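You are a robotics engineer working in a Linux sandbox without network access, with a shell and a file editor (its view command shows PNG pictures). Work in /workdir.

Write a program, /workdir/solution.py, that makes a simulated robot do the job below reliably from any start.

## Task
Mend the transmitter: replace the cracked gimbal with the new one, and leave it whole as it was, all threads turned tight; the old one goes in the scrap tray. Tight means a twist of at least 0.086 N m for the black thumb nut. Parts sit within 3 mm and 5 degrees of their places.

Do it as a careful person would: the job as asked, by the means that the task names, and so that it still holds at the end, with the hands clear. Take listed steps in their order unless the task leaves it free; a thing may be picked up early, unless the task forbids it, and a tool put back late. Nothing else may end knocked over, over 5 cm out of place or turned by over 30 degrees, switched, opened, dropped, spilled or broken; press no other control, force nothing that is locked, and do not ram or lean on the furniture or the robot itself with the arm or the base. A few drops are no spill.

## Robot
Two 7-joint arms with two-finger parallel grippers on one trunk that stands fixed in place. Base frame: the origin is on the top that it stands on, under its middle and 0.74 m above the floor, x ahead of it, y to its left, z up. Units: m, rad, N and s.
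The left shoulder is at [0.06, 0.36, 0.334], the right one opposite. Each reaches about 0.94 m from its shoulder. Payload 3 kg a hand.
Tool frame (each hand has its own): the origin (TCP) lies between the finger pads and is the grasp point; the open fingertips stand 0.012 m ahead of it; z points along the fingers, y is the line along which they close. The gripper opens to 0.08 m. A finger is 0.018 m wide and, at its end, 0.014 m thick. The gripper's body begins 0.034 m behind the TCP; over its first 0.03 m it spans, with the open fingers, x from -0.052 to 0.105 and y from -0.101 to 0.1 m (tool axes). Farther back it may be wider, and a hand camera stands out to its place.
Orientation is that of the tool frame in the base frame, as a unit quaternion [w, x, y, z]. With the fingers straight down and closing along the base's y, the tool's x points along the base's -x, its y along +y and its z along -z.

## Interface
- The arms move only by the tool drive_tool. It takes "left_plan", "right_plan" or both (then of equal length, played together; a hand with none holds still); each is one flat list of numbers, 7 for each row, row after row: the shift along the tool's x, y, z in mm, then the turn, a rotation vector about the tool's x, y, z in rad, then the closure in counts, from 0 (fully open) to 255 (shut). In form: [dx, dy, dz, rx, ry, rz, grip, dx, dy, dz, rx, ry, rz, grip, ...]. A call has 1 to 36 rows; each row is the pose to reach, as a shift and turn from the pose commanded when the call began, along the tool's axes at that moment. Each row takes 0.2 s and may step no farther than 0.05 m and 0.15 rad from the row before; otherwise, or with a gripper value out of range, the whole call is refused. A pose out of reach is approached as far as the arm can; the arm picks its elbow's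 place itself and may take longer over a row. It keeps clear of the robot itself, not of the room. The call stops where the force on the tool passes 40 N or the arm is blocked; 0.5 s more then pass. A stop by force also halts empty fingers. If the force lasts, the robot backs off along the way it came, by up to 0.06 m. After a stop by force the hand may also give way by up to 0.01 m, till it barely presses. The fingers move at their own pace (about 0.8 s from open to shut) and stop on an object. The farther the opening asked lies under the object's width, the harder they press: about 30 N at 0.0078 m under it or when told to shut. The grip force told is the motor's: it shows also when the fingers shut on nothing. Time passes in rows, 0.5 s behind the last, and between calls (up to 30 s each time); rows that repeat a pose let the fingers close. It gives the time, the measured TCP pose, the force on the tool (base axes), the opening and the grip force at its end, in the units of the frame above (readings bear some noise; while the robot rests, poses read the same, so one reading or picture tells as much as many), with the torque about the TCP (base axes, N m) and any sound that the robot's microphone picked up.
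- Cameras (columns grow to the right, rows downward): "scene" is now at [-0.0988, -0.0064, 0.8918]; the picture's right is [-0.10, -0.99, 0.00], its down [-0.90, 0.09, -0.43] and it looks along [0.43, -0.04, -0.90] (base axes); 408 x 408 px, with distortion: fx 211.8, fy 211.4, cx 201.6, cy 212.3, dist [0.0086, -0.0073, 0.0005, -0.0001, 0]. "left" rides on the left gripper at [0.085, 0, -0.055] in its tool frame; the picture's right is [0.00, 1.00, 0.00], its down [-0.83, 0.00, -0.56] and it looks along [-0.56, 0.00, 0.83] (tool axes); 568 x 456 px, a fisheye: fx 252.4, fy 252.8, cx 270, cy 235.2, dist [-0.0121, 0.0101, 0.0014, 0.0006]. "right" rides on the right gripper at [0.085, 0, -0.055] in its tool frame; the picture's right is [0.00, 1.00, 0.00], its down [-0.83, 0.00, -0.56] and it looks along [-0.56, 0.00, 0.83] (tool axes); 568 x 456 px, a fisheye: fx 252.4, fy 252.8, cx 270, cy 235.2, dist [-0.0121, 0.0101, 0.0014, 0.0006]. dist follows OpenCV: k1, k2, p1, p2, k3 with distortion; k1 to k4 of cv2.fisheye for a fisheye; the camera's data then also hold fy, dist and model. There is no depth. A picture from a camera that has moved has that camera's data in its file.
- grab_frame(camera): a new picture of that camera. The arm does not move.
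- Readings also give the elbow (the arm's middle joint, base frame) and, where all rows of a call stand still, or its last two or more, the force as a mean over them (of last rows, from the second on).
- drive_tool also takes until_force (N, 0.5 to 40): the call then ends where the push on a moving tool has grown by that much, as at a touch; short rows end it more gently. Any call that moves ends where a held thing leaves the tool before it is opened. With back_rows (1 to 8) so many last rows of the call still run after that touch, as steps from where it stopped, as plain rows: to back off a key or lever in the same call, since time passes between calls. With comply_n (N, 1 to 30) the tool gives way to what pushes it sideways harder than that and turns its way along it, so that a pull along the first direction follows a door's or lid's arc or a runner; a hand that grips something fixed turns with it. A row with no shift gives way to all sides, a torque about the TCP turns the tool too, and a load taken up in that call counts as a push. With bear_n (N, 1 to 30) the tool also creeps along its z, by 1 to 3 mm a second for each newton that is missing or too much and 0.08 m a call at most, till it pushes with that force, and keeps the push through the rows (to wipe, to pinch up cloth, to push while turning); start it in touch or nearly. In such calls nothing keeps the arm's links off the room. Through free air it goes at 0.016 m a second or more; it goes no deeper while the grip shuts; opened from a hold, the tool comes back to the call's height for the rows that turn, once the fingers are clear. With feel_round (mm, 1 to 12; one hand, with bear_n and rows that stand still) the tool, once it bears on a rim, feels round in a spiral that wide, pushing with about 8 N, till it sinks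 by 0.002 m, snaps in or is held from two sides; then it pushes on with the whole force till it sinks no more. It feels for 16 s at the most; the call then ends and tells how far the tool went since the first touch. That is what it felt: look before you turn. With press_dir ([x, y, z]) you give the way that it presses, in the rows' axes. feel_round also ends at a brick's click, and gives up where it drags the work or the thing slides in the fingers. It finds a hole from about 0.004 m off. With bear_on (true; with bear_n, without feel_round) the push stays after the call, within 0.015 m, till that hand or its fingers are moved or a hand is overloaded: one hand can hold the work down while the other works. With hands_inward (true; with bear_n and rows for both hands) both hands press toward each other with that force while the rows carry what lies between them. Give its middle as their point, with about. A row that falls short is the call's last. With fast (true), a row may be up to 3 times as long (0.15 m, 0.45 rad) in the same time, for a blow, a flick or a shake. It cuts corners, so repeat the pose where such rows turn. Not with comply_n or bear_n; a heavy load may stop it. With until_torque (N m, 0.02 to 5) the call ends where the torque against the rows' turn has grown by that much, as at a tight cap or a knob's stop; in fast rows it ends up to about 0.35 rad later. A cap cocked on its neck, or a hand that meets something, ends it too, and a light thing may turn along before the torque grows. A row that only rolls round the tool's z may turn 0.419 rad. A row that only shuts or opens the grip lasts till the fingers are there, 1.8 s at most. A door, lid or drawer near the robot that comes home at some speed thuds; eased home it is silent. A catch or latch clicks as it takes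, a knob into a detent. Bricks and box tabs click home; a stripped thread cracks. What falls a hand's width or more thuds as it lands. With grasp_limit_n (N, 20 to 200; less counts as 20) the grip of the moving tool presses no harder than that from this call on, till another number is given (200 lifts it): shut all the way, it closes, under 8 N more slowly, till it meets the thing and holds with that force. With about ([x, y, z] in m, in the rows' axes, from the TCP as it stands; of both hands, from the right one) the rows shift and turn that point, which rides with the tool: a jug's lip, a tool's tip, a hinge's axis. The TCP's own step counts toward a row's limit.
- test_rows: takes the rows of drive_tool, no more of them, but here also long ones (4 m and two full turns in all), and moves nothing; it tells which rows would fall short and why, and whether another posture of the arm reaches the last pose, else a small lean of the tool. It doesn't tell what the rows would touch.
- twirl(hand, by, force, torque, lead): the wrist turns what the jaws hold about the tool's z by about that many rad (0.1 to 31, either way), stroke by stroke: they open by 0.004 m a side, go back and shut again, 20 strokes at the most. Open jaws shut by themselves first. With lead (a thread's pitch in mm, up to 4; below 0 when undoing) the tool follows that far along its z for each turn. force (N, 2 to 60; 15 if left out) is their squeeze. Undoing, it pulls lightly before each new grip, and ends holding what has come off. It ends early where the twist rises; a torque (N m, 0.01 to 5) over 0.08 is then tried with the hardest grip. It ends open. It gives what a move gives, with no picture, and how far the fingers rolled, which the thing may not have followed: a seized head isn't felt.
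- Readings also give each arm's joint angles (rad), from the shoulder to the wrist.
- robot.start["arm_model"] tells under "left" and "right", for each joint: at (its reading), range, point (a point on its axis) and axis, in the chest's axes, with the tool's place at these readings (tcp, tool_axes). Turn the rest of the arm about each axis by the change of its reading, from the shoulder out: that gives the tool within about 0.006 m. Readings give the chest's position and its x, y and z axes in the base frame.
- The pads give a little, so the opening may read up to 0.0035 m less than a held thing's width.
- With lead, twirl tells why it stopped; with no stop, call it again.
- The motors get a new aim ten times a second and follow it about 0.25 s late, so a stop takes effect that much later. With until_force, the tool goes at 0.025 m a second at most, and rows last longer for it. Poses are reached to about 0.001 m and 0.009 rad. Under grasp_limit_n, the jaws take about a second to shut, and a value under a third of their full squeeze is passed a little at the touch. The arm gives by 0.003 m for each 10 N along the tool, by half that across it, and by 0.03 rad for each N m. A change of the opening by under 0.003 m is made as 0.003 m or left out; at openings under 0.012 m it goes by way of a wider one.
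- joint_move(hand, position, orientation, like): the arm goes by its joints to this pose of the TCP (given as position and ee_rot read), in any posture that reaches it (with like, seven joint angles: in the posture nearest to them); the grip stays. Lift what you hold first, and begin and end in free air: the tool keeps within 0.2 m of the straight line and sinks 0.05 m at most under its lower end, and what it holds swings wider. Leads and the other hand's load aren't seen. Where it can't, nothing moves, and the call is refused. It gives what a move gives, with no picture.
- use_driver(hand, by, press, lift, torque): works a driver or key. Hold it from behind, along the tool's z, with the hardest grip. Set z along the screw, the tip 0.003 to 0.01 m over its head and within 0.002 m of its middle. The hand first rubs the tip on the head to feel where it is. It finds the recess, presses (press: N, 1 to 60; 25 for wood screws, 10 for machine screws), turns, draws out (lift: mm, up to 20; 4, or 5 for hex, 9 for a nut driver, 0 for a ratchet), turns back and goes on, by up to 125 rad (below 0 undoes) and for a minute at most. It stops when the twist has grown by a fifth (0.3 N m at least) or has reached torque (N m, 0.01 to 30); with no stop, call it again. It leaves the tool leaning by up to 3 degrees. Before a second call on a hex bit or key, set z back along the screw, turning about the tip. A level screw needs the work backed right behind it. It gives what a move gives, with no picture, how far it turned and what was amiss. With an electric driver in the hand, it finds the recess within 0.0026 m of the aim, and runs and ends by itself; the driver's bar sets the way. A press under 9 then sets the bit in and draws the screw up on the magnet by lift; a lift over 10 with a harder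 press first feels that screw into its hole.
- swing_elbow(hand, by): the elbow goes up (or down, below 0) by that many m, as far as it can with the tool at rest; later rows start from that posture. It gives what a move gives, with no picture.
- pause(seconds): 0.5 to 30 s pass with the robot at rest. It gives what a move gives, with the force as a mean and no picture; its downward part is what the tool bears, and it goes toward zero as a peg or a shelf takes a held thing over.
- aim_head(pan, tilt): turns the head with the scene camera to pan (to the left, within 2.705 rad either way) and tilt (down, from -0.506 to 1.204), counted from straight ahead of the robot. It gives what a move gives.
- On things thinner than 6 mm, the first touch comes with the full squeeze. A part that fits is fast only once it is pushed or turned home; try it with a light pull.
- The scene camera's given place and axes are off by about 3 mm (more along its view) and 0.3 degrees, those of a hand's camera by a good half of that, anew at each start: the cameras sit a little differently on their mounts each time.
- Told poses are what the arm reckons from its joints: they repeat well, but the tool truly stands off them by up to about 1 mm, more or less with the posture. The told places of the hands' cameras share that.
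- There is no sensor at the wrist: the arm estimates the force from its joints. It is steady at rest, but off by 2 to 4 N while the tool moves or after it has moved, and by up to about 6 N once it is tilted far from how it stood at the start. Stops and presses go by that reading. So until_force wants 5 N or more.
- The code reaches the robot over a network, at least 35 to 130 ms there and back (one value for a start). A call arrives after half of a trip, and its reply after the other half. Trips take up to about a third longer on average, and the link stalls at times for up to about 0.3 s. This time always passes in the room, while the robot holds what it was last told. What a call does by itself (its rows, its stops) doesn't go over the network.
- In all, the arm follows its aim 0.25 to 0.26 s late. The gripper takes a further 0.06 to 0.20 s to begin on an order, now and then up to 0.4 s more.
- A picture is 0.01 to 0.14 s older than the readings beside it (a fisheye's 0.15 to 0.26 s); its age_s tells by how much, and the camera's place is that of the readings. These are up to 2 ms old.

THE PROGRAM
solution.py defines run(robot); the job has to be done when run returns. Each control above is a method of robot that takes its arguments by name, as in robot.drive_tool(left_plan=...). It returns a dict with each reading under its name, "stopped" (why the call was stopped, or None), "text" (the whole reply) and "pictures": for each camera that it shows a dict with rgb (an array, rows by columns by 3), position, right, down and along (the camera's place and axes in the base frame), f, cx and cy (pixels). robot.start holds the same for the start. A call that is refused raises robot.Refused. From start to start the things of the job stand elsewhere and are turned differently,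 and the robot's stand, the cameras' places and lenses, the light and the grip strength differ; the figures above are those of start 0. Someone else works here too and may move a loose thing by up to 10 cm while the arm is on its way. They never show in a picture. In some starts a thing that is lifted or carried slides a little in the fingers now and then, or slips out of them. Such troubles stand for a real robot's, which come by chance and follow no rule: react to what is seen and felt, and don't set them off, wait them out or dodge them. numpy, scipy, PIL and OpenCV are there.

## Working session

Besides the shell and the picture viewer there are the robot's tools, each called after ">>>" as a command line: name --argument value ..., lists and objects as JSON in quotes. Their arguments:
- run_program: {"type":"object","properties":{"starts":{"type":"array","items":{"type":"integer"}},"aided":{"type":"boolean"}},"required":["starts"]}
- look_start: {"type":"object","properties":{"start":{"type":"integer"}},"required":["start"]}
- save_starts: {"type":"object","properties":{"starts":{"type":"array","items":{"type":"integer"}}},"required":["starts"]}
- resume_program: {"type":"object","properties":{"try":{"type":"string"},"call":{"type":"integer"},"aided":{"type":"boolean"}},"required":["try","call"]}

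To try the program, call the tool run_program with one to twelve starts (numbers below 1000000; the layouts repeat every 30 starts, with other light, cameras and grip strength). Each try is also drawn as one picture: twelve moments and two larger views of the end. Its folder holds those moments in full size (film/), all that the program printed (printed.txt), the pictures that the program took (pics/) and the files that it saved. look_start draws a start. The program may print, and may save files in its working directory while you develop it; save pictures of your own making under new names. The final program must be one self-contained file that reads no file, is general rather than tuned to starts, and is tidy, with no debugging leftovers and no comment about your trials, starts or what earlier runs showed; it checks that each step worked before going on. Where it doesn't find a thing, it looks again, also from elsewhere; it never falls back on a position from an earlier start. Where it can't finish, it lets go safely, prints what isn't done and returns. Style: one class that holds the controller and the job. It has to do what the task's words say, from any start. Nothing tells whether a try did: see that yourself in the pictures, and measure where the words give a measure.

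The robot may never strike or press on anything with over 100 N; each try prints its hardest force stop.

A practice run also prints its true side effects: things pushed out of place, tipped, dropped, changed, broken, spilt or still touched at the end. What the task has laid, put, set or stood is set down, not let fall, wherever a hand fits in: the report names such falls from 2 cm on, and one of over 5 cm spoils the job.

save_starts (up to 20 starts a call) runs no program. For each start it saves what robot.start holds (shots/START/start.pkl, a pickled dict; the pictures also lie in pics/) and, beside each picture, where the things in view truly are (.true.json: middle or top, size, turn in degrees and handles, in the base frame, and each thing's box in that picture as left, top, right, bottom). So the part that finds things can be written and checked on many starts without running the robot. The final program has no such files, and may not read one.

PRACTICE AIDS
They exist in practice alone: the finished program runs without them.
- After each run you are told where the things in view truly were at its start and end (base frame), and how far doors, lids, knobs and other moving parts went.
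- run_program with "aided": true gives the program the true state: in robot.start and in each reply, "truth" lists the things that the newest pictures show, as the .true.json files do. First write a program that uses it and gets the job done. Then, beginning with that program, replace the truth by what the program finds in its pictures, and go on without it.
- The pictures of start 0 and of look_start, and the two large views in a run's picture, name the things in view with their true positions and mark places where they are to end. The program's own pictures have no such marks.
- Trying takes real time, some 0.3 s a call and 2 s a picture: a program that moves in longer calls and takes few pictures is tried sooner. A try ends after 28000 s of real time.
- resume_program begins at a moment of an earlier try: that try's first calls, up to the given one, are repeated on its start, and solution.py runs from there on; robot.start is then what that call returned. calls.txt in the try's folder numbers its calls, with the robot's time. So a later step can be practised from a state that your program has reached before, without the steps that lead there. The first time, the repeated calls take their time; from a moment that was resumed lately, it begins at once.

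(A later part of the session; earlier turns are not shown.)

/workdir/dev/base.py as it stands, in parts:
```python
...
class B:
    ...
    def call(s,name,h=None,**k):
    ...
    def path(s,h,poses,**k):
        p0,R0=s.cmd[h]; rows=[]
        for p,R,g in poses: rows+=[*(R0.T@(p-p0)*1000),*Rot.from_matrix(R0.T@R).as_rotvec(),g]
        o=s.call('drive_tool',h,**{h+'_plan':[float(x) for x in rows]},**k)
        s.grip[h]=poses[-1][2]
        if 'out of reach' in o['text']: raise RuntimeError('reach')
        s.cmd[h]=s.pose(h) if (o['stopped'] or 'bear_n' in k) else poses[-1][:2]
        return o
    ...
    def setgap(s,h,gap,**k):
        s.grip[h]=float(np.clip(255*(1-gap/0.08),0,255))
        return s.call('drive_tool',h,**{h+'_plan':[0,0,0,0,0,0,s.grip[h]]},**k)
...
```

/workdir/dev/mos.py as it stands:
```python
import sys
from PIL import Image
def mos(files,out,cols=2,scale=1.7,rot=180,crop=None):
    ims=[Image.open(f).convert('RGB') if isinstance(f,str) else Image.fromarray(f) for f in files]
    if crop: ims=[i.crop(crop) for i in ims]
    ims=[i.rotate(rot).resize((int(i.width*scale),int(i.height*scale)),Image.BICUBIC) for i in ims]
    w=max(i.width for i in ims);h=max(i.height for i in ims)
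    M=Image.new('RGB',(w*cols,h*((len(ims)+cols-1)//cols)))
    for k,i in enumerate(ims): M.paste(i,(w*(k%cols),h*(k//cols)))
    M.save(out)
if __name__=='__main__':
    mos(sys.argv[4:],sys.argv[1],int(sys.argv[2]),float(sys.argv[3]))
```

```bash
cd /workdir; R=$(ls -d runs/* | tail -1); echo $R; cat $R/printed.txt | grep -v "nut \[0.[34]" | sed 's/TRUE black thumb//; s/ q \[.*//; s/; the commanded.*//' | head -230; tail -3 $R/calls.txt; python dev/mos.py pics/a.png 3 1.1 $(ls $R/pics/*right.png | sed -n '2p;5p;7p;8p;9p;10p;11p;12p;20p')
```

```text
runs/009_start2
drive l 379.0 p [276.7 125.1  50.4] yaw -0.2 z [-0.2 -0.1] F [-3.9, -2.0, -0.6] Tz -0.09 gap 0.0492 40.2
drive l 380.0 p [276.8 124.9  51.2] yaw -0.2 z [0.3 0.1] F [-1.0, -0.8, -0.3] Tz -0.24 gap 0.058 0.1
drive l 381.1 p [276.9 125.2 121.5] yaw -0.2 z [ 0.3 -0.1] F [-1.2, -1.2, 0.4] Tz -0.39 gap 0.058 0.0
  pic 1 
drive l 382.9 p [419.  250.3 252.6] yaw -0.2 z [ 0.2 -0.1] F [0.0, -2.4, -0.6] Tz -0.23 gap 0.058 0.1
drive l 384.9 p [417.2 500.8 362.3] yaw 20.2 z [ 0.4 -0.4] F [-2.2, -1.4, -0.1] Tz -0.11 gap 0.058 0.0
drive l 387.2 p [327.9 698.9 382.2] yaw 45.2 z [ 0.5 -0. ] F [-0.7, -0.8, 1.7] Tz -0.18 gap 0.058 0.0
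drive r 389.2 p [ 358.8 -150.2  199.6] yaw -0.1 z [-0.1 -0.1] F [0.0, -1.3, 1.0] Tz 0.24 gap 0.0178 0.1
drive r 391.6 p [403.8 200.4 106.5] yaw -0.0 z [-0.2  0. ] F [-0.1, 0.9, 0.1] Tz 0.2 gap 0.0178 0.1
drive r 393.0 p [404.4 200.1  27.6] yaw -0.0 z [0.1 0. ] F [-1.1, 0.5, 0.2] Tz 0.16 gap 0.0178 0.1
drive r 394.0 p [404.4 199.7  27.2] yaw -0.0 z [ 0.1 -0.1] F [-0.7, -0.3, -0.5] Tz 0.13 gap 0.0112 41.3
drive r 394.9 p [404.2 199.1 106.9] yaw -0.0 z [0.1 0. ] F [-0.4, 1.0, -0.8] Tz 0.24 gap 0.0112 40.9
drive r 396.3 p [277.7  78.4 107.5] yaw 0.0 z [0.2 0.1] F [0.5, 0.9, -0.6] Tz 0.08 gap 0.0112 41.1
drive r 397.1 p [276.8  79.6  73.3] yaw -0.0 z [0.1 0. ] F [-1.1, 0.1, -0.5] Tz 0.16 gap 0.0112 41.0
  pic 2 
  TRUE gimbal clamp [0.278, 0.079, 0.063] -90.0 0 [0.056, 0.07]
drive r 398.8 p [277.4  79.6  63.1] yaw -0.0 z [0.1 0. ] F [-0.2, 0.3, 0.6] Tz 0.15 gap 0.0112 40.4
     ["stopped in row 5 (right hand): the force on the tool changed by as much as was asked
  pic 3 
  TRUE gimbal clamp [0.278, 0.08, 0.053] -90.0 0 [0.046, 0.06]
drive r 399.9 p [277.4  79.6  63.1] yaw -0.0 z [0.1 0. ] F [0.0, 0.4, 0.0] Tz 0.16 gap 0.0184 0.0
drive r 400.8 p [276.9  79.3 108.4] yaw -0.1 z [0.2 0.1] F [-0.2, 1.2, 0.7] Tz 0.13 gap 0.0184 0.0
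  pic 4 
  TRUE new gimbal [0.278, 0.126, 0.048] -90.0 0 [0.016, 0.079]
  TRUE right gimbal [0.278, 0.034, 0.048] -90.0 0 [0.016, 0.079]
  TRUE gimbal clamp [0.278, 0.08, 0.053] -90.0 0 [0.046, 0.06]
  TRUE cracked gimbal [0.335, -0.161, 0.046] -90.0 0 [0.014, 0.077]
drive r 402.4 p [299.2 278.9 102.7] yaw -0.1 z [-0.  -0.2] F [-0.3, 0.2, 0.3] Tz 0.18 gap 0.0402 0.1
drive r 403.6 p [298.1 279.6  42.7] yaw -0.1 z [ 0.1 -0. ] F [-1.8, 0.1, 1.1] Tz 0.23 gap 0.0402 0.1
drive r 404.6 p [298.9 279.9  42.9] yaw -0.1 z [ 0.1 -0. ] F [-1.0, -1.2, 0.9] Tz 0.21 gap 0.0296 40.6
drive r 405.5 p [298.6 278.7 122.8] yaw -0.0 z [ 0.1 -0.1] F [-1.0, -0.8, -1.4] Tz 0.09 gap 0.0296 41.2
drive r 407.1 p [261.3  78.3 123.5] yaw -0.1 z [0.2 0.1] F [-2.0, 0.9, -0.6] Tz 0.15 gap 0.0296 41.1
drive r 407.9 p [261.7  78.1  83.9] yaw -0.0 z [0.2 0. ] F [-0.7, -0.1, -0.4] Tz 0.18 gap 0.0294 41.0
  pic 5 
  TRUE white face shell [0.269, 0.078, 0.065] -90.0 0 [0.05, 0.081]
  TRUE transmitter lower shell [0.284, 0.079, 0.036] -90.0 0 [0.01, 0.061]
drive r 410.3 p [261.6  79.1  68.1] yaw -0.1 z [ 0.1 -0.1] F [-0.5, 1.5, -0.8] Tz 0.15 gap 0.0292 41.6
     ["stopped in row 8 (right hand): the force on the tool changed by as much as was asked
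  pic 6 
  TRUE white face shell [0.269, 0.079, 0.05] -90.0 0 [0.034, 0.065]
  TRUE transmitter lower shell [0.284, 0.079, 0.036] -90.0 0 [0.01, 0.061]
drive r 411.8 p [261.2  78.7  68. ] yaw -0.1 z [ 0.1 -0. ] F [-0.3, 0.7, 0.0] Tz 0.08 gap 0.0382 0.1
drive r 412.7 p [261.1  78.  106.4] yaw -0.1 z [ 0.1 -0. ] F [0.1, 0.3, 0.0] Tz 0.17 gap 0.0382 0.0
  pic 7 
  TRUE white face shell [0.269, 0.079, 0.05] -90.0 0 [0.034, 0.065]
  TRUE transmitter lower shell [0.284, 0.079, 0.036] -90.0 0 [0.01, 0.061]
drive r 414.3 p [359.8 -55.4 104.2] yaw 0.2 z [-0.   0.3] F [-0.8, 1.1, -0.3] Tz 0.04 gap 0.0264 0.1
drive r 415.2 p [359.4 -55.4  54. ] yaw 0.1 z [-0.1  0.1] F [-0.6, 1.0, -0.1] Tz 0.31 gap 0.0264 0.1
  pic 8 
drive r 416.4 p [360.1 -55.3  24.8] yaw 0.1 z [-0.1  0.1] F [-1.0, 0.5, 0.3] Tz 0.22 gap 0.0264 0.0
  pic 9 
drive r 417.6 p [360.2 -55.4  24.7] yaw 0.1 z [-0.1  0.1] F [-1.3, 0.9, 0.4] Tz 0.21 gap 0.0154 41.1
drive r 418.5 p [359.8 -55.4 109.7] yaw 0.1 z [-0.   0.1] F [0.3, 1.1, -0.3] Tz 0.11 gap 0.0154 40.8
  pic 10 
drive r 420.6 p [225.2  12.2 109.9] yaw 129.9 z [-0.2 -0.1] F [0.2, 0.5, 0.2] Tz 0.05 gap 0.0154 40.8
drive r 422.7 p [225.7  12.6 109.7] yaw -94.9 z [-0.2  0. ] F [-0.6, 1.1, 0.5] Tz 0.16 gap 0.0154 40.9
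drive r 423.5 p [225.   12.5  79.8] yaw -95.2 z [-0.2  0. ] F [-1.3, 0.2, 0.2] Tz 0.13 gap 0.0154 40.6
  pic 11 
   nut [0.225, 0.013, 0.072] -28.0 0 [0.066, 0.078]
  TRUE transmitter lower shell [0.284, 0.079, 0.036] -90.0 0 [0.01, 0.061]
drive r 425.6 p [224.8  12.3  71. ] yaw -95.1 z [-0.2  0. ] F [-0.7, 0.8, 1.0] Tz 0.28 gap 0.0154 41.2
     ["stopped in row 6 (right hand): the force on the tool changed by as much as was asked
  pic 12 
   nut [0.225, 0.013, 0.063] -28.0 0 [0.057, 0.069]
  TRUE transmitter lower shell [0.283, 0.079, 0.036] -90.0 0 [0.01, 0.061]
drive r 432.2 p [225.6  12.2  70.5] yaw -94.9 z [0.  0.3] F [0.2, 1.3, -0.2] Tz 0.16 gap 0.0264 0.1
  pic 13 
   nut [0.225, 0.013, 0.062] 34.0 0 [0.056, 0.068]
drive r 439.3 p [225.8  12.2  69.8] yaw -94.8 z [0.2 0.3] F [0.0, 0.4, 0.0] Tz 0.16 gap 0.0264 0.0
  pic 14 
   nut [0.225, 0.013, 0.061] 95.0 0 [0.055, 0.067]
drive r 446.1 p [225.5  12.   69. ] yaw -94.6 z [0.1 0.2] F [-2.4, 1.1, 0.4] Tz 0.21 gap 0.0264 0.1
  pic 15 
   nut [0.226, 0.013, 0.061] 172.0 0 [0.055, 0.067]
drive r 452.9 p [225.1  11.9  68.6] yaw -94.9 z [0.1 0.2] F [-0.6, 0.3, 0.6] Tz 0.12 gap 0.0264 0.1
  pic 16 
   nut [0.225, 0.013, 0.06] -127.0 0 [0.054, 0.066]
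drive r 459.9 p [225.5  12.5  68.1] yaw -94.8 z [ 0.2 -0. ] F [0.3, -0.2, 0.7] Tz 0.17 gap 0.0264 0.1
  pic 17 
   nut [0.225, 0.013, 0.06] -50.0 0 [0.054, 0.066]
drive r 466.9 p [225.2  12.5  67.9] yaw -94.6 z [0.  0.3] F [0.0, 1.3, -0.2] Tz 0.14 gap 0.0264 0.2
  pic 18 
   nut [0.226, 0.013, 0.059] 11.0 0 [0.053, 0.065]
twirl r 494.9 p [225.6  12.8  66.3] yaw 64.2 z [0.2 0.4] F [-0.8, 0.8, 0.4] Tz 0.19 gap 0.0256 0.1
     ['fingers rolled: 7.505', 'strokes: 4', 'stopped: the twist at the wrist rose to the torque asked for']
  pic 19 
   nut [0.226, 0.013, 0.058] -49.0 0 [0.052, 0.064]
twirl r 506.4 p [225.7  12.9  66.2] yaw 61.8 z [0.2 0.4] F [-0.5, 0.8, 1.7] Tz 0.11 gap 0.0256 0.0
     ['fingers rolled: 0.035', 'strokes: 2', 'stopped: the twist at the wrist rose to the torque asked for']
  pic 20 
   nut [0.226, 0.013, 0.058] -51.0 0 [0.052, 0.064]
drive r 507.7 p [225.9  13.  105.9] yaw 61.8 z [0.2 0.4] F [0.8, 1.5, -0.3] Tz 0.13 gap 0.0 31.6
  pic 21 
drive r 509.3 p [410.8 -55.4 105. ] yaw -0.5 z [-0.3  0.2] F [-0.3, 0.1, 0.0] Tz 0.07 gap 0.026 0.0
drive r 510.3 p [409.8 -55.6  54.5] yaw -0.1 z [-0.2  0.1] F [-0.9, 0.6, 1.6] Tz 0.14 gap 0.026 0.0
  pic 22 
drive r 511.4 p [410.2 -55.5  25.1] yaw -0.1 z [-0.2  0.2] F [-0.8, 1.1, 0.4] Tz 0.21 gap 0.026 0.0
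  pic 23 
drive r 512.6 p [409.9 -55.5  25.1] yaw -0.1 z [-0.1  0.2] F [-0.6, 1.0, 0.5] Tz 0.21 gap 0.0154 40.4
drive r 513.6 p [410.3 -55.  110.1] yaw -0.1 z [-0.1  0.2] F [-0.7, 1.5, 0.3] Tz 0.06 gap 0.0154 41.1
  pic 24 
drive r 515.8 p [226.1 145.4 109.7] yaw 129.7 z [-0.3 -0. ] F [0.1, 1.4, 0.2] Tz 0.14 gap 0.0154 41.2
drive r 517.9 p [226.9 145.3 109.7] yaw -95.7 z [0. 0.] F [-1.6, 1.7, 1.0] Tz 0.07 gap 0.0154 41.3
drive r 518.6 p [226.4 145.4  80.3] yaw -94.9 z [-0.2  0. ] F [-0.2, 0.6, 0.9] Tz 0.17 gap 0.0154 41.5
  pic 25 
   nut [0.227, 0.146, 0.07] 18.0 0 [0.063, 0.076]
   nut [0.226, 0.013, 0.058] -51.0 0 [0.052, 0.064]
  TRUE transmitter lower shell [0.284, 0.079, 0.036] -90.0 0 [0.01, 0.061]
drive r 519.9 p [226.6 145.3  77.8] yaw -94.9 z [-0.2  0. ] F [0.5, 0.3, 1.0] Tz 0.16 gap 0.0154 41.0
     ["stopped in row 3 (right hand): the force on the tool changed by as much as was asked
  pic 26 
   nut [0.227, 0.146, 0.067] 18.0 0 [0.061, 0.073]
   nut [0.226, 0.013, 0.058] -51.0 0 [0.052, 0.064]
  TRUE transmitter lower shell [0.284, 0.079, 0.036] -90.0 0 [0.01, 0.061]
drive r 526.4 p [224.6 144.1  73.7] yaw -94.9 z [0.  0.3] F [0.4, 1.9, 1.6] Tz 0.18 gap 0.0154 41.1
     ['the right tool went since the first touch: [-0.0019, -0.0012, -0.004]', 'stopped in row 4 (right hand): it sank and bears again, or is held from two sides
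Traceback (most recent call last):
  File "solution.py", line 98, in run
    b.move(h,b.cmd[h][0],hold=3,bear_n=8,feel_round=3); tr(b.pic(h),'black','lower')
    ~~~~~~^^^^^^^^^^^^^^^^^^^^^^^^^^^^^^^^^^^^^^^^^^^^
  File "solution.py", line 54, in move
    if 'until_force' not in k: raise RuntimeError('stopped')
                               ^^^^^^^^^^^^^^^^^^^^^^^^^^^^^
RuntimeError: stopped
217 519.9 s drive_tool
218 520.0 s grab_frame
219 526.4 s drive_tool
```

View /workdir/pics/a.png

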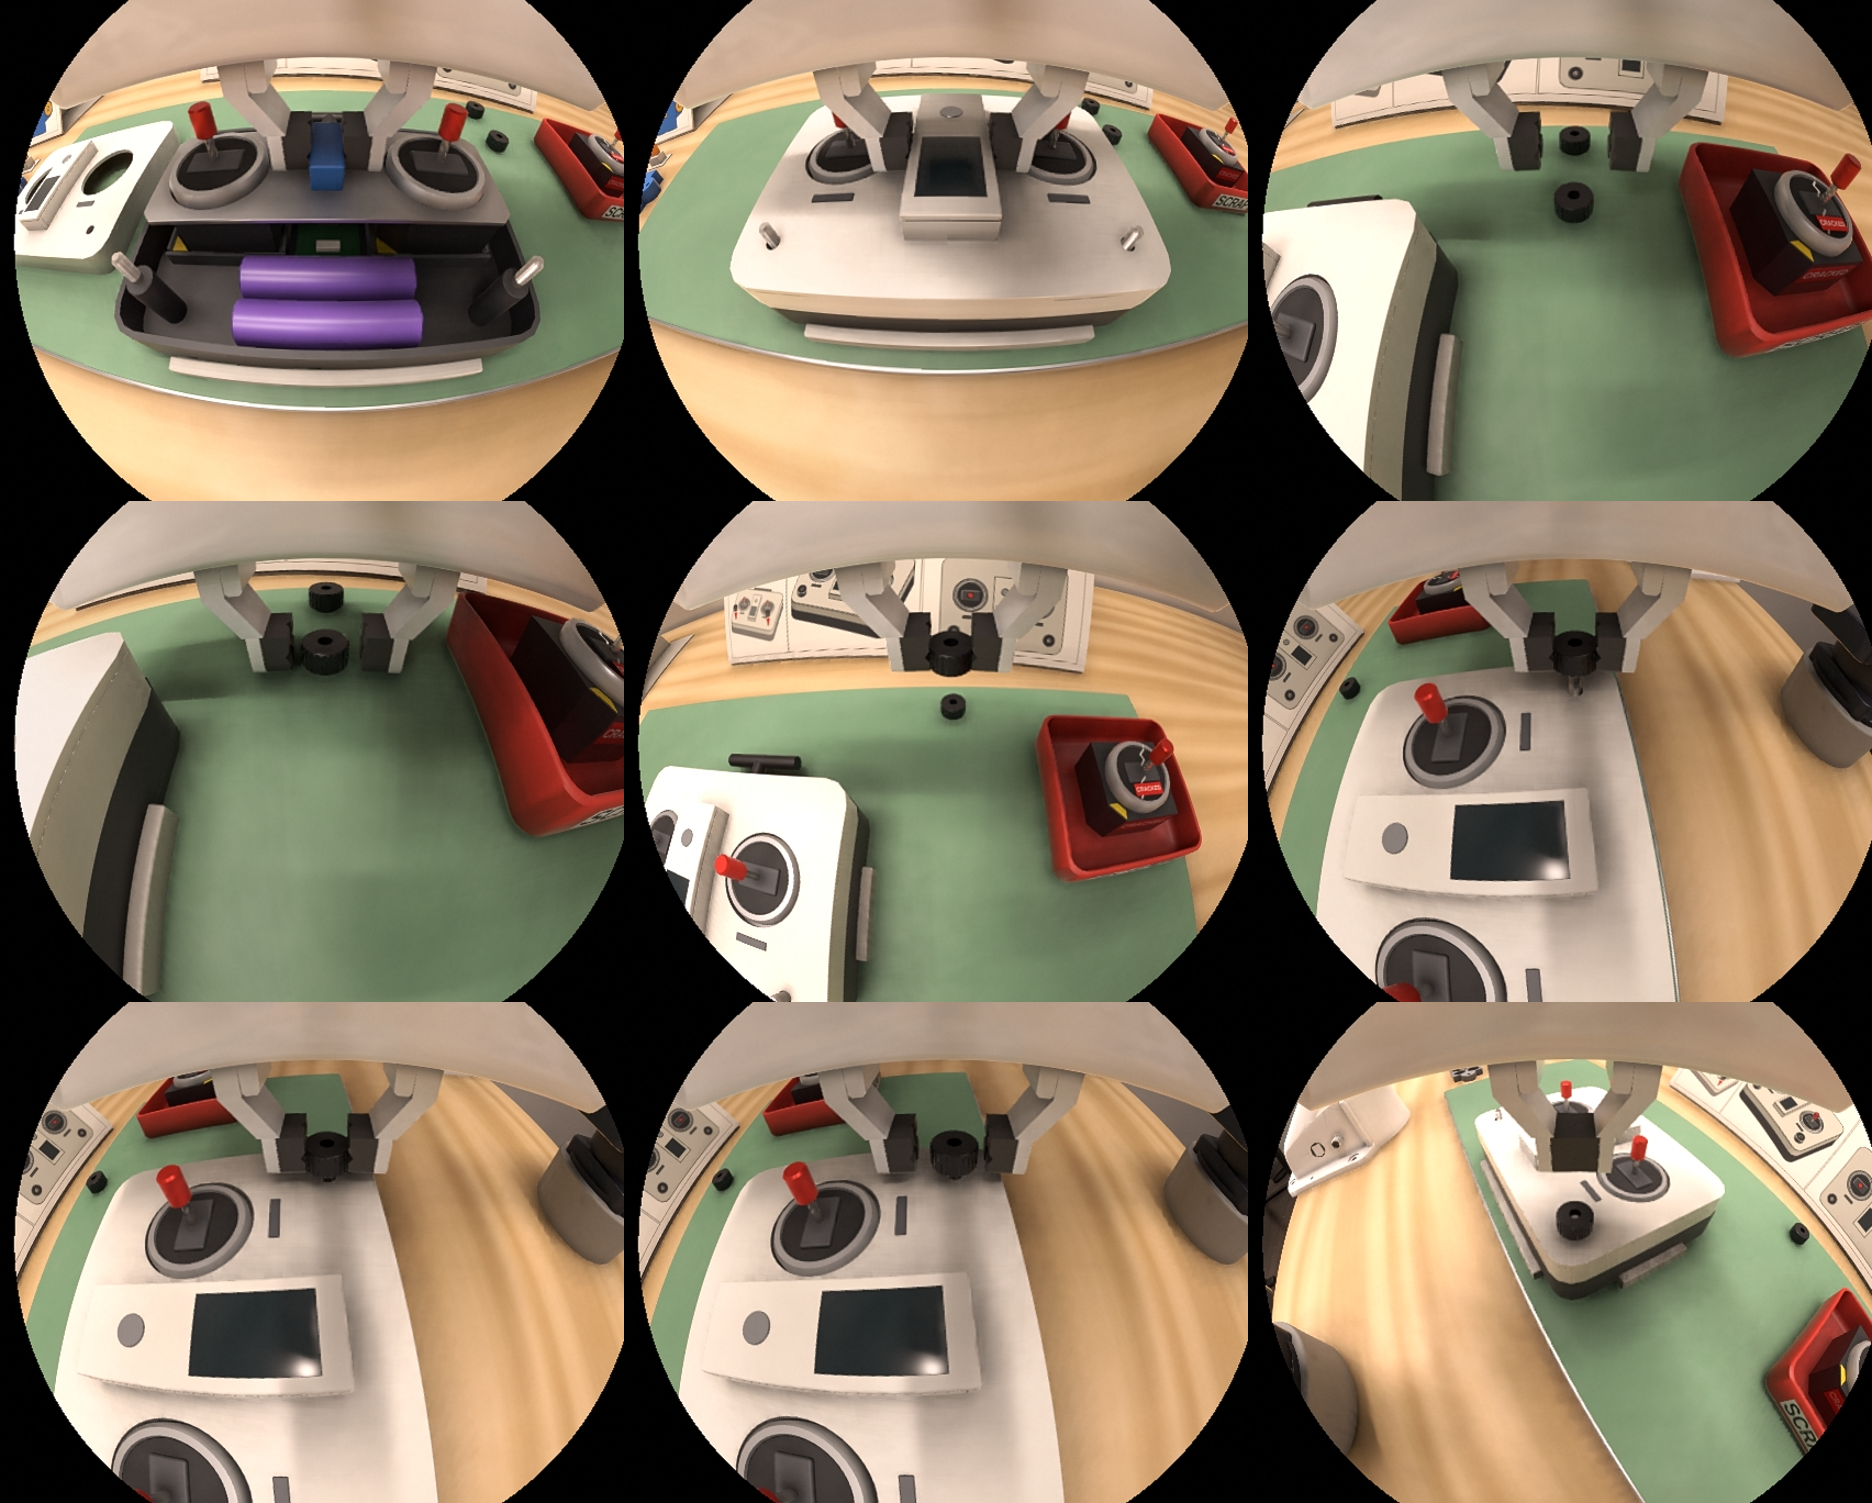

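```bash
cd /workdir; cat dev/base.py - > solution.py <<'E'
def run(robot):
    b=B(robot); h='right'; Z=np.array([0,0,1.]); op=172
    def nut():
        c=b.r.grab_frame(camera=h)
        print('   NUT',[(t['centre'],t['yaw']) for t in c['truth'] if 'black' in t['name'] and t['centre'][1]>0.1])
    for i in range(7):
        A=5.2; n=13; dz=2.6 if i==0 else 0.64
        rows=[[0,0,0,0,0,0,255]]+[[0,0,0,0,0,A*k/n,255] for k in range(1,n+1)]+[[0,0,0,0,0,A,op]]+[[0,0,0,0,0,A*k/n,op] for k in range(n-1,-1,-1)]+[[0,0,dz,0,0,0,op]]
        o=b.call('drive_tool',h,right_plan=[x for r in rows for x in r])
        if o['stopped']: return
    nut()
    b.setgap(h,0)
    for i in range(3): o=b.call('pause',h,seconds=0.5)
    o=b.call('drive_tool',h,right_plan=[x for j in range(1,30) for x in [0,0,0,0,0,0.12*j,255]],until_torque=0.08); nut()
    for i in range(3): o=b.call('pause',h,seconds=0.5)
    for i in range(12):
        o=b.call('drive_tool',h,right_plan=[0,0,0,0,0,0.05 if i<7 else 0.15,255]*3); print(o['right_ft_torque']); nut()
    for i in range(2): o=b.call('pause',h,seconds=0.5)
    b.setgap(h,0.026)
    for i in range(2): o=b.call('pause',h,seconds=0.5)
    nut()
    b.setgap(h,0)
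    for i in range(8):
        o=b.call('drive_tool',h,right_plan=[0,0,0,0,0,-0.04,255]*3); print(o['right_ft_torque']); nut()
    print(o['text'])
    print(robot.test_rows(right_plan=[0,0,-50,0,0,0,255,0,0,-900,0,0,0,255]))
E
```

```text
(no output)
```

>>> resume_program --try "009_start2" --call 219 --aided true

```text
start 2: the program ran to its end; ended at 618 s after 65 calls; force stops 0; side effects: tx nut1 is still touched; picture: runs/010_start2/film.png
truly, at the start (base frame, m): new gimbal middle [0.219, -0.17, 0.042], turned 117.0 degrees; right gimbal middle [0.278, 0.034, 0.048], turned -90.0 degrees; gimbal clamp middle [0.278, 0.08, 0.053], turned -90.0 degrees; white face shell middle [0.27, 0.08, 0.05], turned -90.0 degrees; black thumb nut middle [0.226, 0.146, 0.058], turned -90.0 degrees; black thumb nut middle [0.226, 0.014, 0.058], turned -90.0 degrees; cracked gimbal middle [0.278, 0.126, 0.048], turned -90.0 degrees; scrap tray top [0.336, -0.16, 0.014], turned 90.0 degrees; transmitter leaflet middle [0.586, 0.018, 0.133], turned -95.0 degrees; green repair board middle [0.315, 0.08, 0.01], turned -90.0 degrees; transmitter lower shell middle [0.284, 0.08, 0.036], turned -90.0 degrees; orange fuse middle [0.397, 0.495, 0.02], turned -90.0 degrees; blue pack lid middle [0.327, 0.485, 0.017], turned -90.0 degrees; scrap tray middle [0.336, -0.16, 0.024], turned -90.0 degrees
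truly, at the end (base frame, m): new gimbal middle [0.277, 0.125, 0.048], turned -90.0 degrees; right gimbal middle [0.278, 0.034, 0.048], turned -90.0 degrees; gimbal clamp middle [0.278, 0.08, 0.053], turned -89.0 degrees; white face shell middle [0.269, 0.079, 0.05], turned -89.0 degrees; black thumb nut middle [0.225, 0.145, 0.058], turned -13.0 degrees; black thumb nut middle [0.225, 0.013, 0.058], turned -51.0 degrees; cracked gimbal middle [0.335, -0.161, 0.046], turned -90.0 degrees; scrap tray top [0.336, -0.16, 0.014], turned 90.0 degrees; transmitter lower shell middle [0.283, 0.079, 0.036], turned -90.0 degrees; green repair board middle [0.315, 0.08, 0.01], turned -90.0 degrees; scrap tray middle [0.336, -0.16, 0.024], turned -90.0 degrees; grey cell spacer middle [0.24, 0.485, 0.01], turned -90.0 degrees; blue pack lid middle [0.327, 0.485, 0.017], turned -90.0 degrees; battery pack leaflet middle [0.554, 0.67, 0.133], turned -90.0 degrees; transmitter leaflet middle [0.586, 0.018, 0.133], turned -95.0 degrees; orange fuse middle [0.397, 0.495, 0.02], turned -90.0 degrees
d; no clear posture reaches the last pose from here)', 'right hand would fall short': 'row 2 (row 2: the arm is stretched; short by 0.272 m and 0.0 rad; no clear posture reaches the last pose from here)', 'truth': [{'name': 'new gimbal', 'centre': [0.277, 0.125, 0.048], 'size': [0.05, 0.05, 0.063], 'yaw': -90.0, 'tilt': 0, 'foot_top_z': [0.016, 0.079]}, {'name': 'right gimbal', 'centre': [0.278, 0.034, 0.048], 'size': [0.05, 0.05, 0.063], 'yaw': -90.0, 'tilt': 0, 'foot_top_z': [0.016, 0.079]}, {'name': 'gimbal clamp', 'centre': [0.278, 0.08, 0.053], 'size': [0.15, 0.056, 0.014], 'yaw': -89.0, 'tilt': 0, 'foot_top_z': [0.046, 0.06]}, {'name': 'white face shell', 'centre': [0.269, 0.079, 0.05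], 'size': [0.172, 0.126, 0.031], 'yaw': -89.0, 'tilt': 0, 'foot_top_z': [0.034, 0.065]}, {'name': 'black thumb nut', 'centre': [0.225, 0.145, 0.058], 'size': [0.017, 0.017, 0.012], 'yaw': -13.0, 'tilt': 0, 'foot_top_z': [0.052, 0.064]}, {'name': 'black thumb nut', 'centre': [0.225, 0.013, 0.058], 'size': [0.017, 0.017, 0.012], 'yaw': -51.0, 'tilt': 0, 'foot_top_z': [0.052, 0.064]}, {'name': 'cracked gimbal', 'centre': [0.335, -0.161, 0.046], 'size': [0.05, 0.05, 0.063], 'yaw': -90.0, 'tilt': 0, 'foot_top_z': [0.014, 0.077]}, {'name': 'scrap tray', 'top': [0.336, -0.16, 0.014], 'size': [0.09, 0.09], 'yaw': 90.0}, {'name': 'transmitter lower shell', 'centre': [0.283, 0.079, 0.036], 'size': [0.172, 0.154, 0.051], 'yaw': -90.0, 'tilt': 0, 'foot_top_z': [0.01, 0.061]}, {'name': 'green repair board', 'centre': [0.315, 0.08, 0.01], 'size': [0.6, 0.25, 0.02], 'yaw': -90.0, 'tilt': 0, 'foot_top_z': [0.0, 0.02]}, {'name': 'scrap tray', 'centre': [0.336, -0.16, 0.024], 'size': [0.1, 0.1, 0.028], 'yaw': -90.0, 'tilt': 0, 'foot_top_z': [0.01, 0.038]}, {'name': 'grey cell spacer', 'centre': [0.24, 0.485, 0.01], 'size': [0.142, 0.053, 0.02], 'yaw': -90.0, 'tilt': 0, 'foot_top_z': [0.0, 0.02]}, {'name': 'blue pack lid', 'centre': [0.327, 0.485, 0.017], 'size': [0.142, 0.053, 0.034], 'yaw': -90.0, 'tilt': 0, 'foot_top_z': [0.0, 0.034]}, {'name': 'battery pack leaflet', 'centre': [0.554, 0.67, 0.133], 'size': [0.42, 0.193, 0.265], 'yaw': -90.0, 'tilt': 0, 'foot_top_z': [0.0, 0.265]}, {'name': 'transmitter leaflet', 'centre': [0.586, 0.018, 0.133], 'size': [0.42, 0.193, 0.265], 'yaw': -95.0, 'tilt': 0, 'foot_top_z': [0.0, 0.265]}, {'name': 'orange fuse', 'centre': [0.397, 0.495, 0.02], 'size': [0.029, 0.009, 0.033], 'yaw': -90.0, 'tilt': 0, 'foot_top_z': [0.003, 0.036]}], 'pictures': {}}
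```

```bash
cd /workdir; R=$(ls -d runs/* | tail -1); echo $R; cat $R/printed.txt | sed 's/ q \[.*//; s/; the commanded.*//; s/ z \[[^]]*\]//' | head -130
```

```text
runs/010_start2
drive r 532.2 p [225.1 145.5  69.7] yaw -94.6 F [-0.8, 1.0, 0.3] Tz 0.25 gap 0.0264 0.1
drive r 539.3 p [225.3 145.6  69.4] yaw -94.6 F [-0.9, 1.7, 1.5] Tz 0.1 gap 0.0264 0.2
drive r 546.1 p [225.4 145.1  68.4] yaw -94.6 F [0.4, 0.7, 1.1] Tz 0.14 gap 0.0264 0.0
drive r 553.1 p [225.8 145.3  68. ] yaw -94.6 F [-1.8, 1.2, -0.7] Tz 0.11 gap 0.0264 0.0
drive r 559.9 p [225.7 145.1  68.1] yaw -94.5 F [-0.7, 0.5, -0.6] Tz 0.14 gap 0.0264 0.1
drive r 567.1 p [225.2 145.3  67. ] yaw -94.6 F [-0.7, 1.6, 0.8] Tz 0.22 gap 0.0264 0.0
drive r 574.0 p [225.5 145.4  66.5] yaw -94.5 F [-0.7, 1.2, 0.8] Tz 0.26 gap 0.0264 0.0
   NUT [([0.226, 0.146, 0.058], 127.0)]
drive r 575.2 p [225.6 145.4  66.5] yaw -94.6 F [0.0, 0.9, 0.2] Tz 0.28 gap 0.0164 41.4
pause r 576.3 p [225.6 145.4  66.5] yaw -94.6 F [0.3, 0.2, 0.1] Tz 0.26 gap 0.0164 41.1
pause r 577.4 p [225.6 145.4  66.5] yaw -94.6 F [0.5, 0.4, 0.4] Tz 0.27 gap 0.0164 40.7
pause r 578.4 p [225.6 145.4  66.5] yaw -94.6 F [0.3, 0.6, 0.3] Tz 0.26 gap 0.0164 41.1
drive r 584.0 p [225.6 145.1  66.3] yaw 102.3 F [-0.2, -0.5, 1.3] Tz 0.27 gap 0.0154 40.7
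     ['stopped in row 26 (right hand): the torque grew by the amount asked
   NUT [([0.226, 0.146, 0.058], -10.0)]
pause r 585.1 p [225.6 145.1  66.3] yaw 102.3 F [0.0, 1.0, 0.9] Tz 0.26 gap 0.0154 40.9
pause r 586.2 p [225.6 145.1  66.3] yaw 102.3 F [-0.3, -0.4, 1.1] Tz 0.23 gap 0.0154 40.7
pause r 587.2 p [225.6 145.1  66.3] yaw 102.3 F [-0.8, 0.8, 0.8] Tz 0.3 gap 0.0154 41.0
drive r 588.4 p [225.6 145.1  66.3] yaw 99.5 F [-2.2, 0.5, 0.7] Tz 0.33 gap 0.0154 40.9
[0.07, -0.06, 0.33]
   NUT [([0.226, 0.146, 0.058], -12.0)]
drive r 589.6 p [225.6 145.2  66.3] yaw 96.8 F [-0.9, 0.6, 0.4] Tz 0.28 gap 0.0154 40.6
[-0.06, -0.05, 0.28]
   NUT [([0.226, 0.146, 0.058], -14.0)]
drive r 590.9 p [225.5 145.2  66.2] yaw 93.8 F [-0.9, 0.2, 1.0] Tz 0.33 gap 0.0154 41.5
[0.07, -0.02, 0.33]
   NUT [([0.226, 0.146, 0.058], -17.0)]
drive r 592.1 p [225.5 145.2  66.2] yaw 91.1 F [-1.7, 0.6, 2.7] Tz 0.31 gap 0.0154 40.9
[0.0, -0.03, 0.31]
   NUT [([0.226, 0.146, 0.058], -19.0)]
drive r 593.3 p [225.5 145.2  66.2] yaw 88.2 F [-1.2, 2.1, 0.9] Tz 0.25 gap 0.0156 41.0
[0.2, 0.08, 0.25]
   NUT [([0.226, 0.146, 0.058], -21.0)]
drive r 594.6 p [225.5 145.3  66.2] yaw 85.4 F [-0.4, 1.0, 0.6] Tz 0.33 gap 0.0156 41.6
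[0.2, 0.11, 0.33]
   NUT [([0.226, 0.146, 0.058], -24.0)]
drive r 595.8 p [225.5 145.3  66.2] yaw 82.7 F [-1.6, 0.9, 1.7] Tz 0.45 gap 0.0156 41.0
[0.16, -0.01, 0.45]
   NUT [([0.226, 0.146, 0.058], -26.0)]
drive r 597.0 p [225.5 145.3  66.2] yaw 73.7 F [-0.9, 0.4, 0.6] Tz 0.2 gap 0.016 40.6
[0.09, 0.08, 0.2]
   NUT [([0.226, 0.146, 0.058], -30.0)]
drive r 598.3 p [225.5 145.4  66.2] yaw 65.3 F [-0.6, -0.4, 0.9] Tz 0.21 gap 0.0164 40.3
[0.23, 0.11, 0.21]
   NUT [([0.226, 0.146, 0.058], -30.0)]
drive r 599.5 p [225.5 145.5  66.2] yaw 56.7 F [-0.9, 0.1, 1.5] Tz 0.09 gap 0.0164 41.2
[0.24, -0.11, 0.09]
   NUT [([0.226, 0.146, 0.058], -30.0)]
drive r 600.7 p [225.5 145.6  66.1] yaw 48.1 F [-0.5, 0.4, 0.2] Tz 0.17 gap 0.016 41.5
[0.08, 0.08, 0.17]
   NUT [([0.226, 0.146, 0.058], -30.0)]
drive r 601.9 p [225.6 145.6  66.1] yaw 39.3 F [-0.8, 2.5, 1.0] Tz 0.14 gap 0.0156 41.0
[-0.05, -0.12, 0.14]
   NUT [([0.226, 0.146, 0.058], -30.0)]
pause r 603.0 p [225.6 145.6  66.1] yaw 39.3 F [-0.2, 2.9, 0.8] Tz 0.03 gap 0.0156 40.9
pause r 604.1 p [225.6 145.6  66.1] yaw 39.3 F [-0.7, 2.4, 1.4] Tz 0.1 gap 0.0156 40.6
drive r 605.1 p [225.6 145.6  66.1] yaw 39.3 F [-0.5, 2.2, 0.7] Tz 0.12 gap 0.0264 0.0
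pause r 606.1 p [225.6 145.6  66.1] yaw 39.3 F [-0.2, 2.2, 0.7] Tz 0.12 gap 0.0264 0.0
pause r 607.2 p [225.6 145.6  66.1] yaw 39.3 F [-0.6, 2.1, 0.5] Tz 0.12 gap 0.0264 0.1
   NUT [([0.226, 0.146, 0.058], -30.0)]
drive r 608.2 p [225.6 145.7  66.1] yaw 39.3 F [-1.1, 2.6, 0.3] Tz 0.14 gap 0.0156 41.1
drive r 609.6 p [225.2 145.4  66.1] yaw 41.1 F [-2.8, 0.0, 0.9] Tz 0.08 gap 0.0156 41.2
[0.12, -0.16, 0.08]
   NUT [([0.225, 0.145, 0.058], -29.0)]
drive r 610.8 p [225.2 145.4  66.1] yaw 43.5 F [-1.2, -2.0, 2.2] Tz 0.12 gap 0.0156 41.3
[0.23, -0.08, 0.12]
   NUT [([0.225, 0.145, 0.058], -27.0)]
drive r 612.1 p [225.1 145.4  66.1] yaw 45.6 F [-1.3, 1.3, 0.5] Tz 0.02 gap 0.0156 40.8
[0.13, -0.04, 0.02]
   NUT [([0.225, 0.145, 0.058], -25.0)]
drive r 613.3 p [225.1 145.4  66.1] yaw 48.0 F [-3.0, 0.9, -0.8] Tz -0.03 gap 0.0156 41.0
[0.19, -0.23, -0.03]
   NUT [([0.225, 0.145, 0.058], -23.0)]
drive r 614.6 p [225.1 145.4  66.1] yaw 50.6 F [-1.4, 1.1, 0.0] Tz 0.04 gap 0.0156 41.2
[0.01, -0.16, 0.04]
   NUT [([0.225, 0.145, 0.058], -20.0)]
drive r 615.8 p [225.1 145.4  66.1] yaw 52.8 F [-3.3, -0.6, 1.2] Tz 0.04 gap 0.0156 40.8
[0.16, -0.05, 0.04]
   NUT [([0.225, 0.145, 0.058], -18.0)]
drive r 617.0 p [225.1 145.4  66.1] yaw 55.2 F [-2.8, 1.0, 0.8] Tz -0.05 gap 0.0156 40.8
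[0.14, -0.18, -0.05]
   NUT [([0.225, 0.145, 0.058], -15.0)]
drive r 618.3 p [225.1 145.4  66.1] yaw 57.5 F [-1.9, 0.4, 1.2] Tz -0.01 gap 0.0156 41.4
[-0.03, -0.05, -0.01]
   NUT [([0.225, 0.145, 0.058], -13.0)]
t: 618.3
left_position: [0.328, 0.6988, 0.3821]
left_ee_rot: [0.005, -0.384, 0.923, -0.002]
left_contact_force: [-1.7, -0.7, -0.2]
left_mean force: [-1.79, -0.7, -0.2]
left_ft_torque: [0.06, -0.15, -0.1]
left_finger_gap: 0.058
left_grip_force: 0.2
left_joint angles: [-0.571, -0.408, -0.297, 2.347, -0.119, 1.183, -0.012]
left_elbow: [0.002, 0.3511, 0.655]
right_position: [0.2251, 0.1454, 0.0661]
right_ee_rot: [-0.001, -0.481, 0.877, 0.0]
right_contact_force: [-1.9, 0.4, 1.2]
right_mean force: [-2.66, 0.94, 0.63]
right_ft_torque: [-0.03, -0.05, -0.01]
right_finger_gap: 0.0156
right_grip_force: 41.4
right_joint angles: [0.803, 0.476, 0.414, 2.26, -0.412, 0.476, 0.541]
right_elbow: [0.1839, -0.184, 0.5801]
right joints allow a turn about the tool's z of: [2.443, -4.712]
chest position: [0.0, -0.0001, 0.3341]
chest axes: [[1.0, 0.0, 0.0], [0.0, 1.0, 0.0], [0.0, 0.0, 1.0]]
{'stopped': None, 'text': 'right hand would fall short: row 2 (row 2: the arm is stretched; short by 0.272 m and 0.0 rad; no clear posture reaches the last pose from here)', 'right hand would fall short': 'row 2 (row 2: the arm is stretched; short by 0.272 m and 0.0 rad; no clear posture reaches the last pose from here)', 'truth': [{'name': 'new gimbal', 'centre': [0.277, 0.125, 0.048], 'size': [0.05, 0.05, 0.063], 'yaw': -90.0, 'tilt': 0, 'foot_top_z': [0.016, 0.079]}, {'name': 'right gimbal', 'centre': [0.278, 0.034, 0.048], 'size': [0.05, 0.05, 0.063], 'yaw': -90.0, 'tilt': 0, 'foot_top_z': [0.016, 0.079]}, {'name': 'gimbal clamp', 'centre': [0.278, 0.08, 0.053], 'size': [0.15, 0.056, 0.014], 'yaw':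 -89.0, 'tilt': 0, 'foot_top_z': [0.046, 0.06]}, {'name': 'white face shell', 'centre': [0.269, 0.079, 0.05], 'size': [0.172, 0.126, 0.031], 'yaw': -89.0, 'tilt': 0, 'foot_top_z': [0.034, 0.065]}, {'name': 'black thumb nut', 'centre': [0.225, 0.145, 0.058], 'size': [0.017, 0.017, 0.012], 'yaw': -13.0, 'tilt': 0, 'foot_top_z': [0.052, 0.064]}, {'name': 'black thumb nut', 'centre': [0.225, 0.013, 0.058], 'size': [0.017, 0.017, 0.012], 'yaw': -51.0, 'tilt': 0, 'foot_top_z': [0.052, 0.064]}, {'name': 'cracked gimbal', 'centre': [0.335, -0.161, 0.046], 'size': [0.05, 0.05, 0.063], 'yaw': -90.0, 'tilt': 0, 'foot_top_z': [0.014, 0.077]}, {'name': 'scrap tray', 'top': [0.336, -0.16, 0.014], 'size': [0.09, 0.09], 'yaw': 90.0}, {'name': 'transmitter lower shell', 'centre': [0.283, 0.079, 0.036], 'size': [0.172, 0.154, 0.051], 'yaw': -90.0, 'tilt': 0, 'foot_top_z': [0.01, 0.061]}, {'name': 'green repair board', 'centre': [0.315, 0.08, 0.01], 'size': [0.6, 0.25, 0.02], 'yaw': -90.0, 'tilt': 0, 'foot_top_z': [0.0, 0.02]}, {'name': 'scrap tray', 'centre': [0.336, -0.16, 0.024], 'size': [0.1, 0.1, 0.028], 'yaw': -90.0, 'tilt': 0, 'foot_top_z': [0.01, 0.038]}, {'name': 'grey cell spacer', 'centre': [0.24, 0.485, 0.01], 'size': [0.142, 0.053, 0.02], 'yaw': -90.0, 'tilt': 0, 'foot_top_z': [0.0, 0.02]}, {'name': 'blue pack lid', 'centre': [0.327, 0.485, 0.017], 'size': [0.142, 0.053, 0.034], 'yaw': -90.0, 'tilt': 0, 'foot_top_z': [0.0, 0.034]}, {'name': 'battery pack leaflet', 'centre': [0.554, 0.67, 0.133], 'size': [0.42, 0.193, 0.265], 'yaw': -90.0, 'tilt': 0, 'foot_top_z': [0.0, 0.265]}, {'name': 'transmitter leaflet', 'centre': [0.586, 0.018, 0.133], 'size': [0.42, 0.193, 0.265], 'yaw': -95.0, 'tilt': 0, 'foot_top_z': [0.0, 0.265]}, {'name': 'orange fuse', 'centre': [0.397, 0.495, 0.02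], 'size': [0.029, 0.009, 0.033], 'yaw': -90.0, 'tilt': 0, 'foot_top_z': [0.003, 0.036]}], 'pictures': {}}
```

```bash
cd /workdir; cat > dev/cams.py <<'E'
import pickle,numpy as np,json,sys
sys.path.insert(0,'dev')
from mos import mos
from scipy.spatial.transform import Rotation as Rot
np.set_printoptions(precision=2,suppress=True,linewidth=170)
ims=[];A=[]
for k in range(30):
    s=pickle.load(open(f'shots/{k}/start.pkl','rb'))
    for h in ('left','right'):
        c=s['pictures'][h]; q=s[h+'_ee_rot']; R=Rot.from_quat([*q[1:],q[0]]).as_matrix()
        p=R.T@(c['position']-s[h+'_position']); M=R.T@np.array([c['right'],c['down'],c['along']]).T
        A.append([*p*1000,*Rot.from_matrix(M).as_euler('zyx',degrees=True),c['f'],c['fy'],c['cx'],c['cy'],*c['dist']*100])
        if k<12: ims.append(c['rgb'])
    for t in json.load(open(f'shots/{k}/pics/000_scene.true.json'))['things']:
        if t['name']=='new gimbal' and t['tilt']: print(k,t)
A=np.array(A); print(A[:8]); print(A[0::2].mean(0),A[1::2].mean(0),A.std(0),sep='\n')
mos(ims,'pics/a.png',4,1.2,crop=(70,270,470,430))
E
python dev/cams.py
```

```text
3 {'name': 'new gimbal', 'centre': [0.181, -0.069, 0.04], 'size': [0.05, 0.05, 0.063], 'yaw': -126.0, 'tilt': 16, 'foot_top_z': [-0.001, 0.08], 'box': [199, 284, 224, 309]}
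5 {'name': 'new gimbal', 'centre': [0.175, -0.222, 0.038], 'size': [0.05, 0.05, 0.063], 'yaw': 20.0, 'tilt': 15, 'foot_top_z': [0.0, 0.077], 'box': [244, 231, 270, 257]}
7 {'name': 'new gimbal', 'centre': [0.179, -0.198, 0.039], 'size': [0.05, 0.05, 0.063], 'yaw': 170.0, 'tilt': 20, 'foot_top_z': [-0.001, 0.078], 'box': [230, 224, 259, 253]}
9 {'name': 'new gimbal', 'centre': [0.176, -0.184, 0.039], 'size': [0.05, 0.05, 0.063], 'yaw': 127.0, 'tilt': 14, 'foot_top_z': [0.0, 0.078], 'box': [318, 230, 357, 266]}
10 {'name': 'new gimbal', 'centre': [0.172, -0.07, 0.037], 'size': [0.05, 0.05, 0.063], 'yaw': -83.0, 'tilt': 16, 'foot_top_z': [-0.001, 0.075], 'box': [227, 348, 268, 396]}
22 {'name': 'new gimbal', 'centre': [0.176, -0.1, 0.039], 'size': [0.05, 0.05, 0.063], 'yaw': 137.0, 'tilt': 14, 'foot_top_z': [0.0, 0.078], 'box': [344, 263, 380, 302]}
[[ 84.81   0.68 -54.13  89.9  -34.19   0.03 252.4  252.8  270.   235.2   -1.21   1.01   0.14   0.06]
 [ 84.1   -0.2  -55.2   89.84 -34.19  -0.05 252.4  252.8  270.   235.2   -1.21   1.01   0.14   0.06]
 [ 85.5    0.5  -54.4   89.92 -34.24  -0.05 252.4  252.8  270.   235.2   -1.21   1.01   0.14   0.06]
 [ 84.61   1.1  -54.93  89.95 -34.26  -0.03 252.4  252.8  270.   235.2   -1.21   1.01   0.14   0.06]
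 [ 85.41   0.5  -54.23  90.03 -34.27   0.01 252.4  252.8  270.   235.2   -1.21   1.01   0.14   0.06]
 [ 84.61   1.4  -55.23  90.07 -34.33   0.1  252.4  252.8  270.   235.2   -1.21   1.01   0.14   0.06]
 [ 84.4    0.07 -54.4   90.08 -34.19  -0.03 252.4  252.8  270.   235.2   -1.21   1.01   0.14   0.06]
 [ 84.1   -0.9  -54.9   89.97 -34.25  -0.14 252.4  252.8  270.   235.2   -1.21   1.01   0.14   0.06]]
[ 84.94   0.11 -54.02  90.   -34.23   0.01 252.4  252.8  270.   235.2   -1.21   1.01   0.14   0.06]
[ 84.77   0.05 -55.29  90.   -34.23   0.   252.4  252.8  270.   235.2   -1.21   1.01   0.14   0.06]
[0.78 0.83 0.68 0.07 0.06 0.07 0.   0.   0.   0.   0.   0.   0.   0.  ]
```

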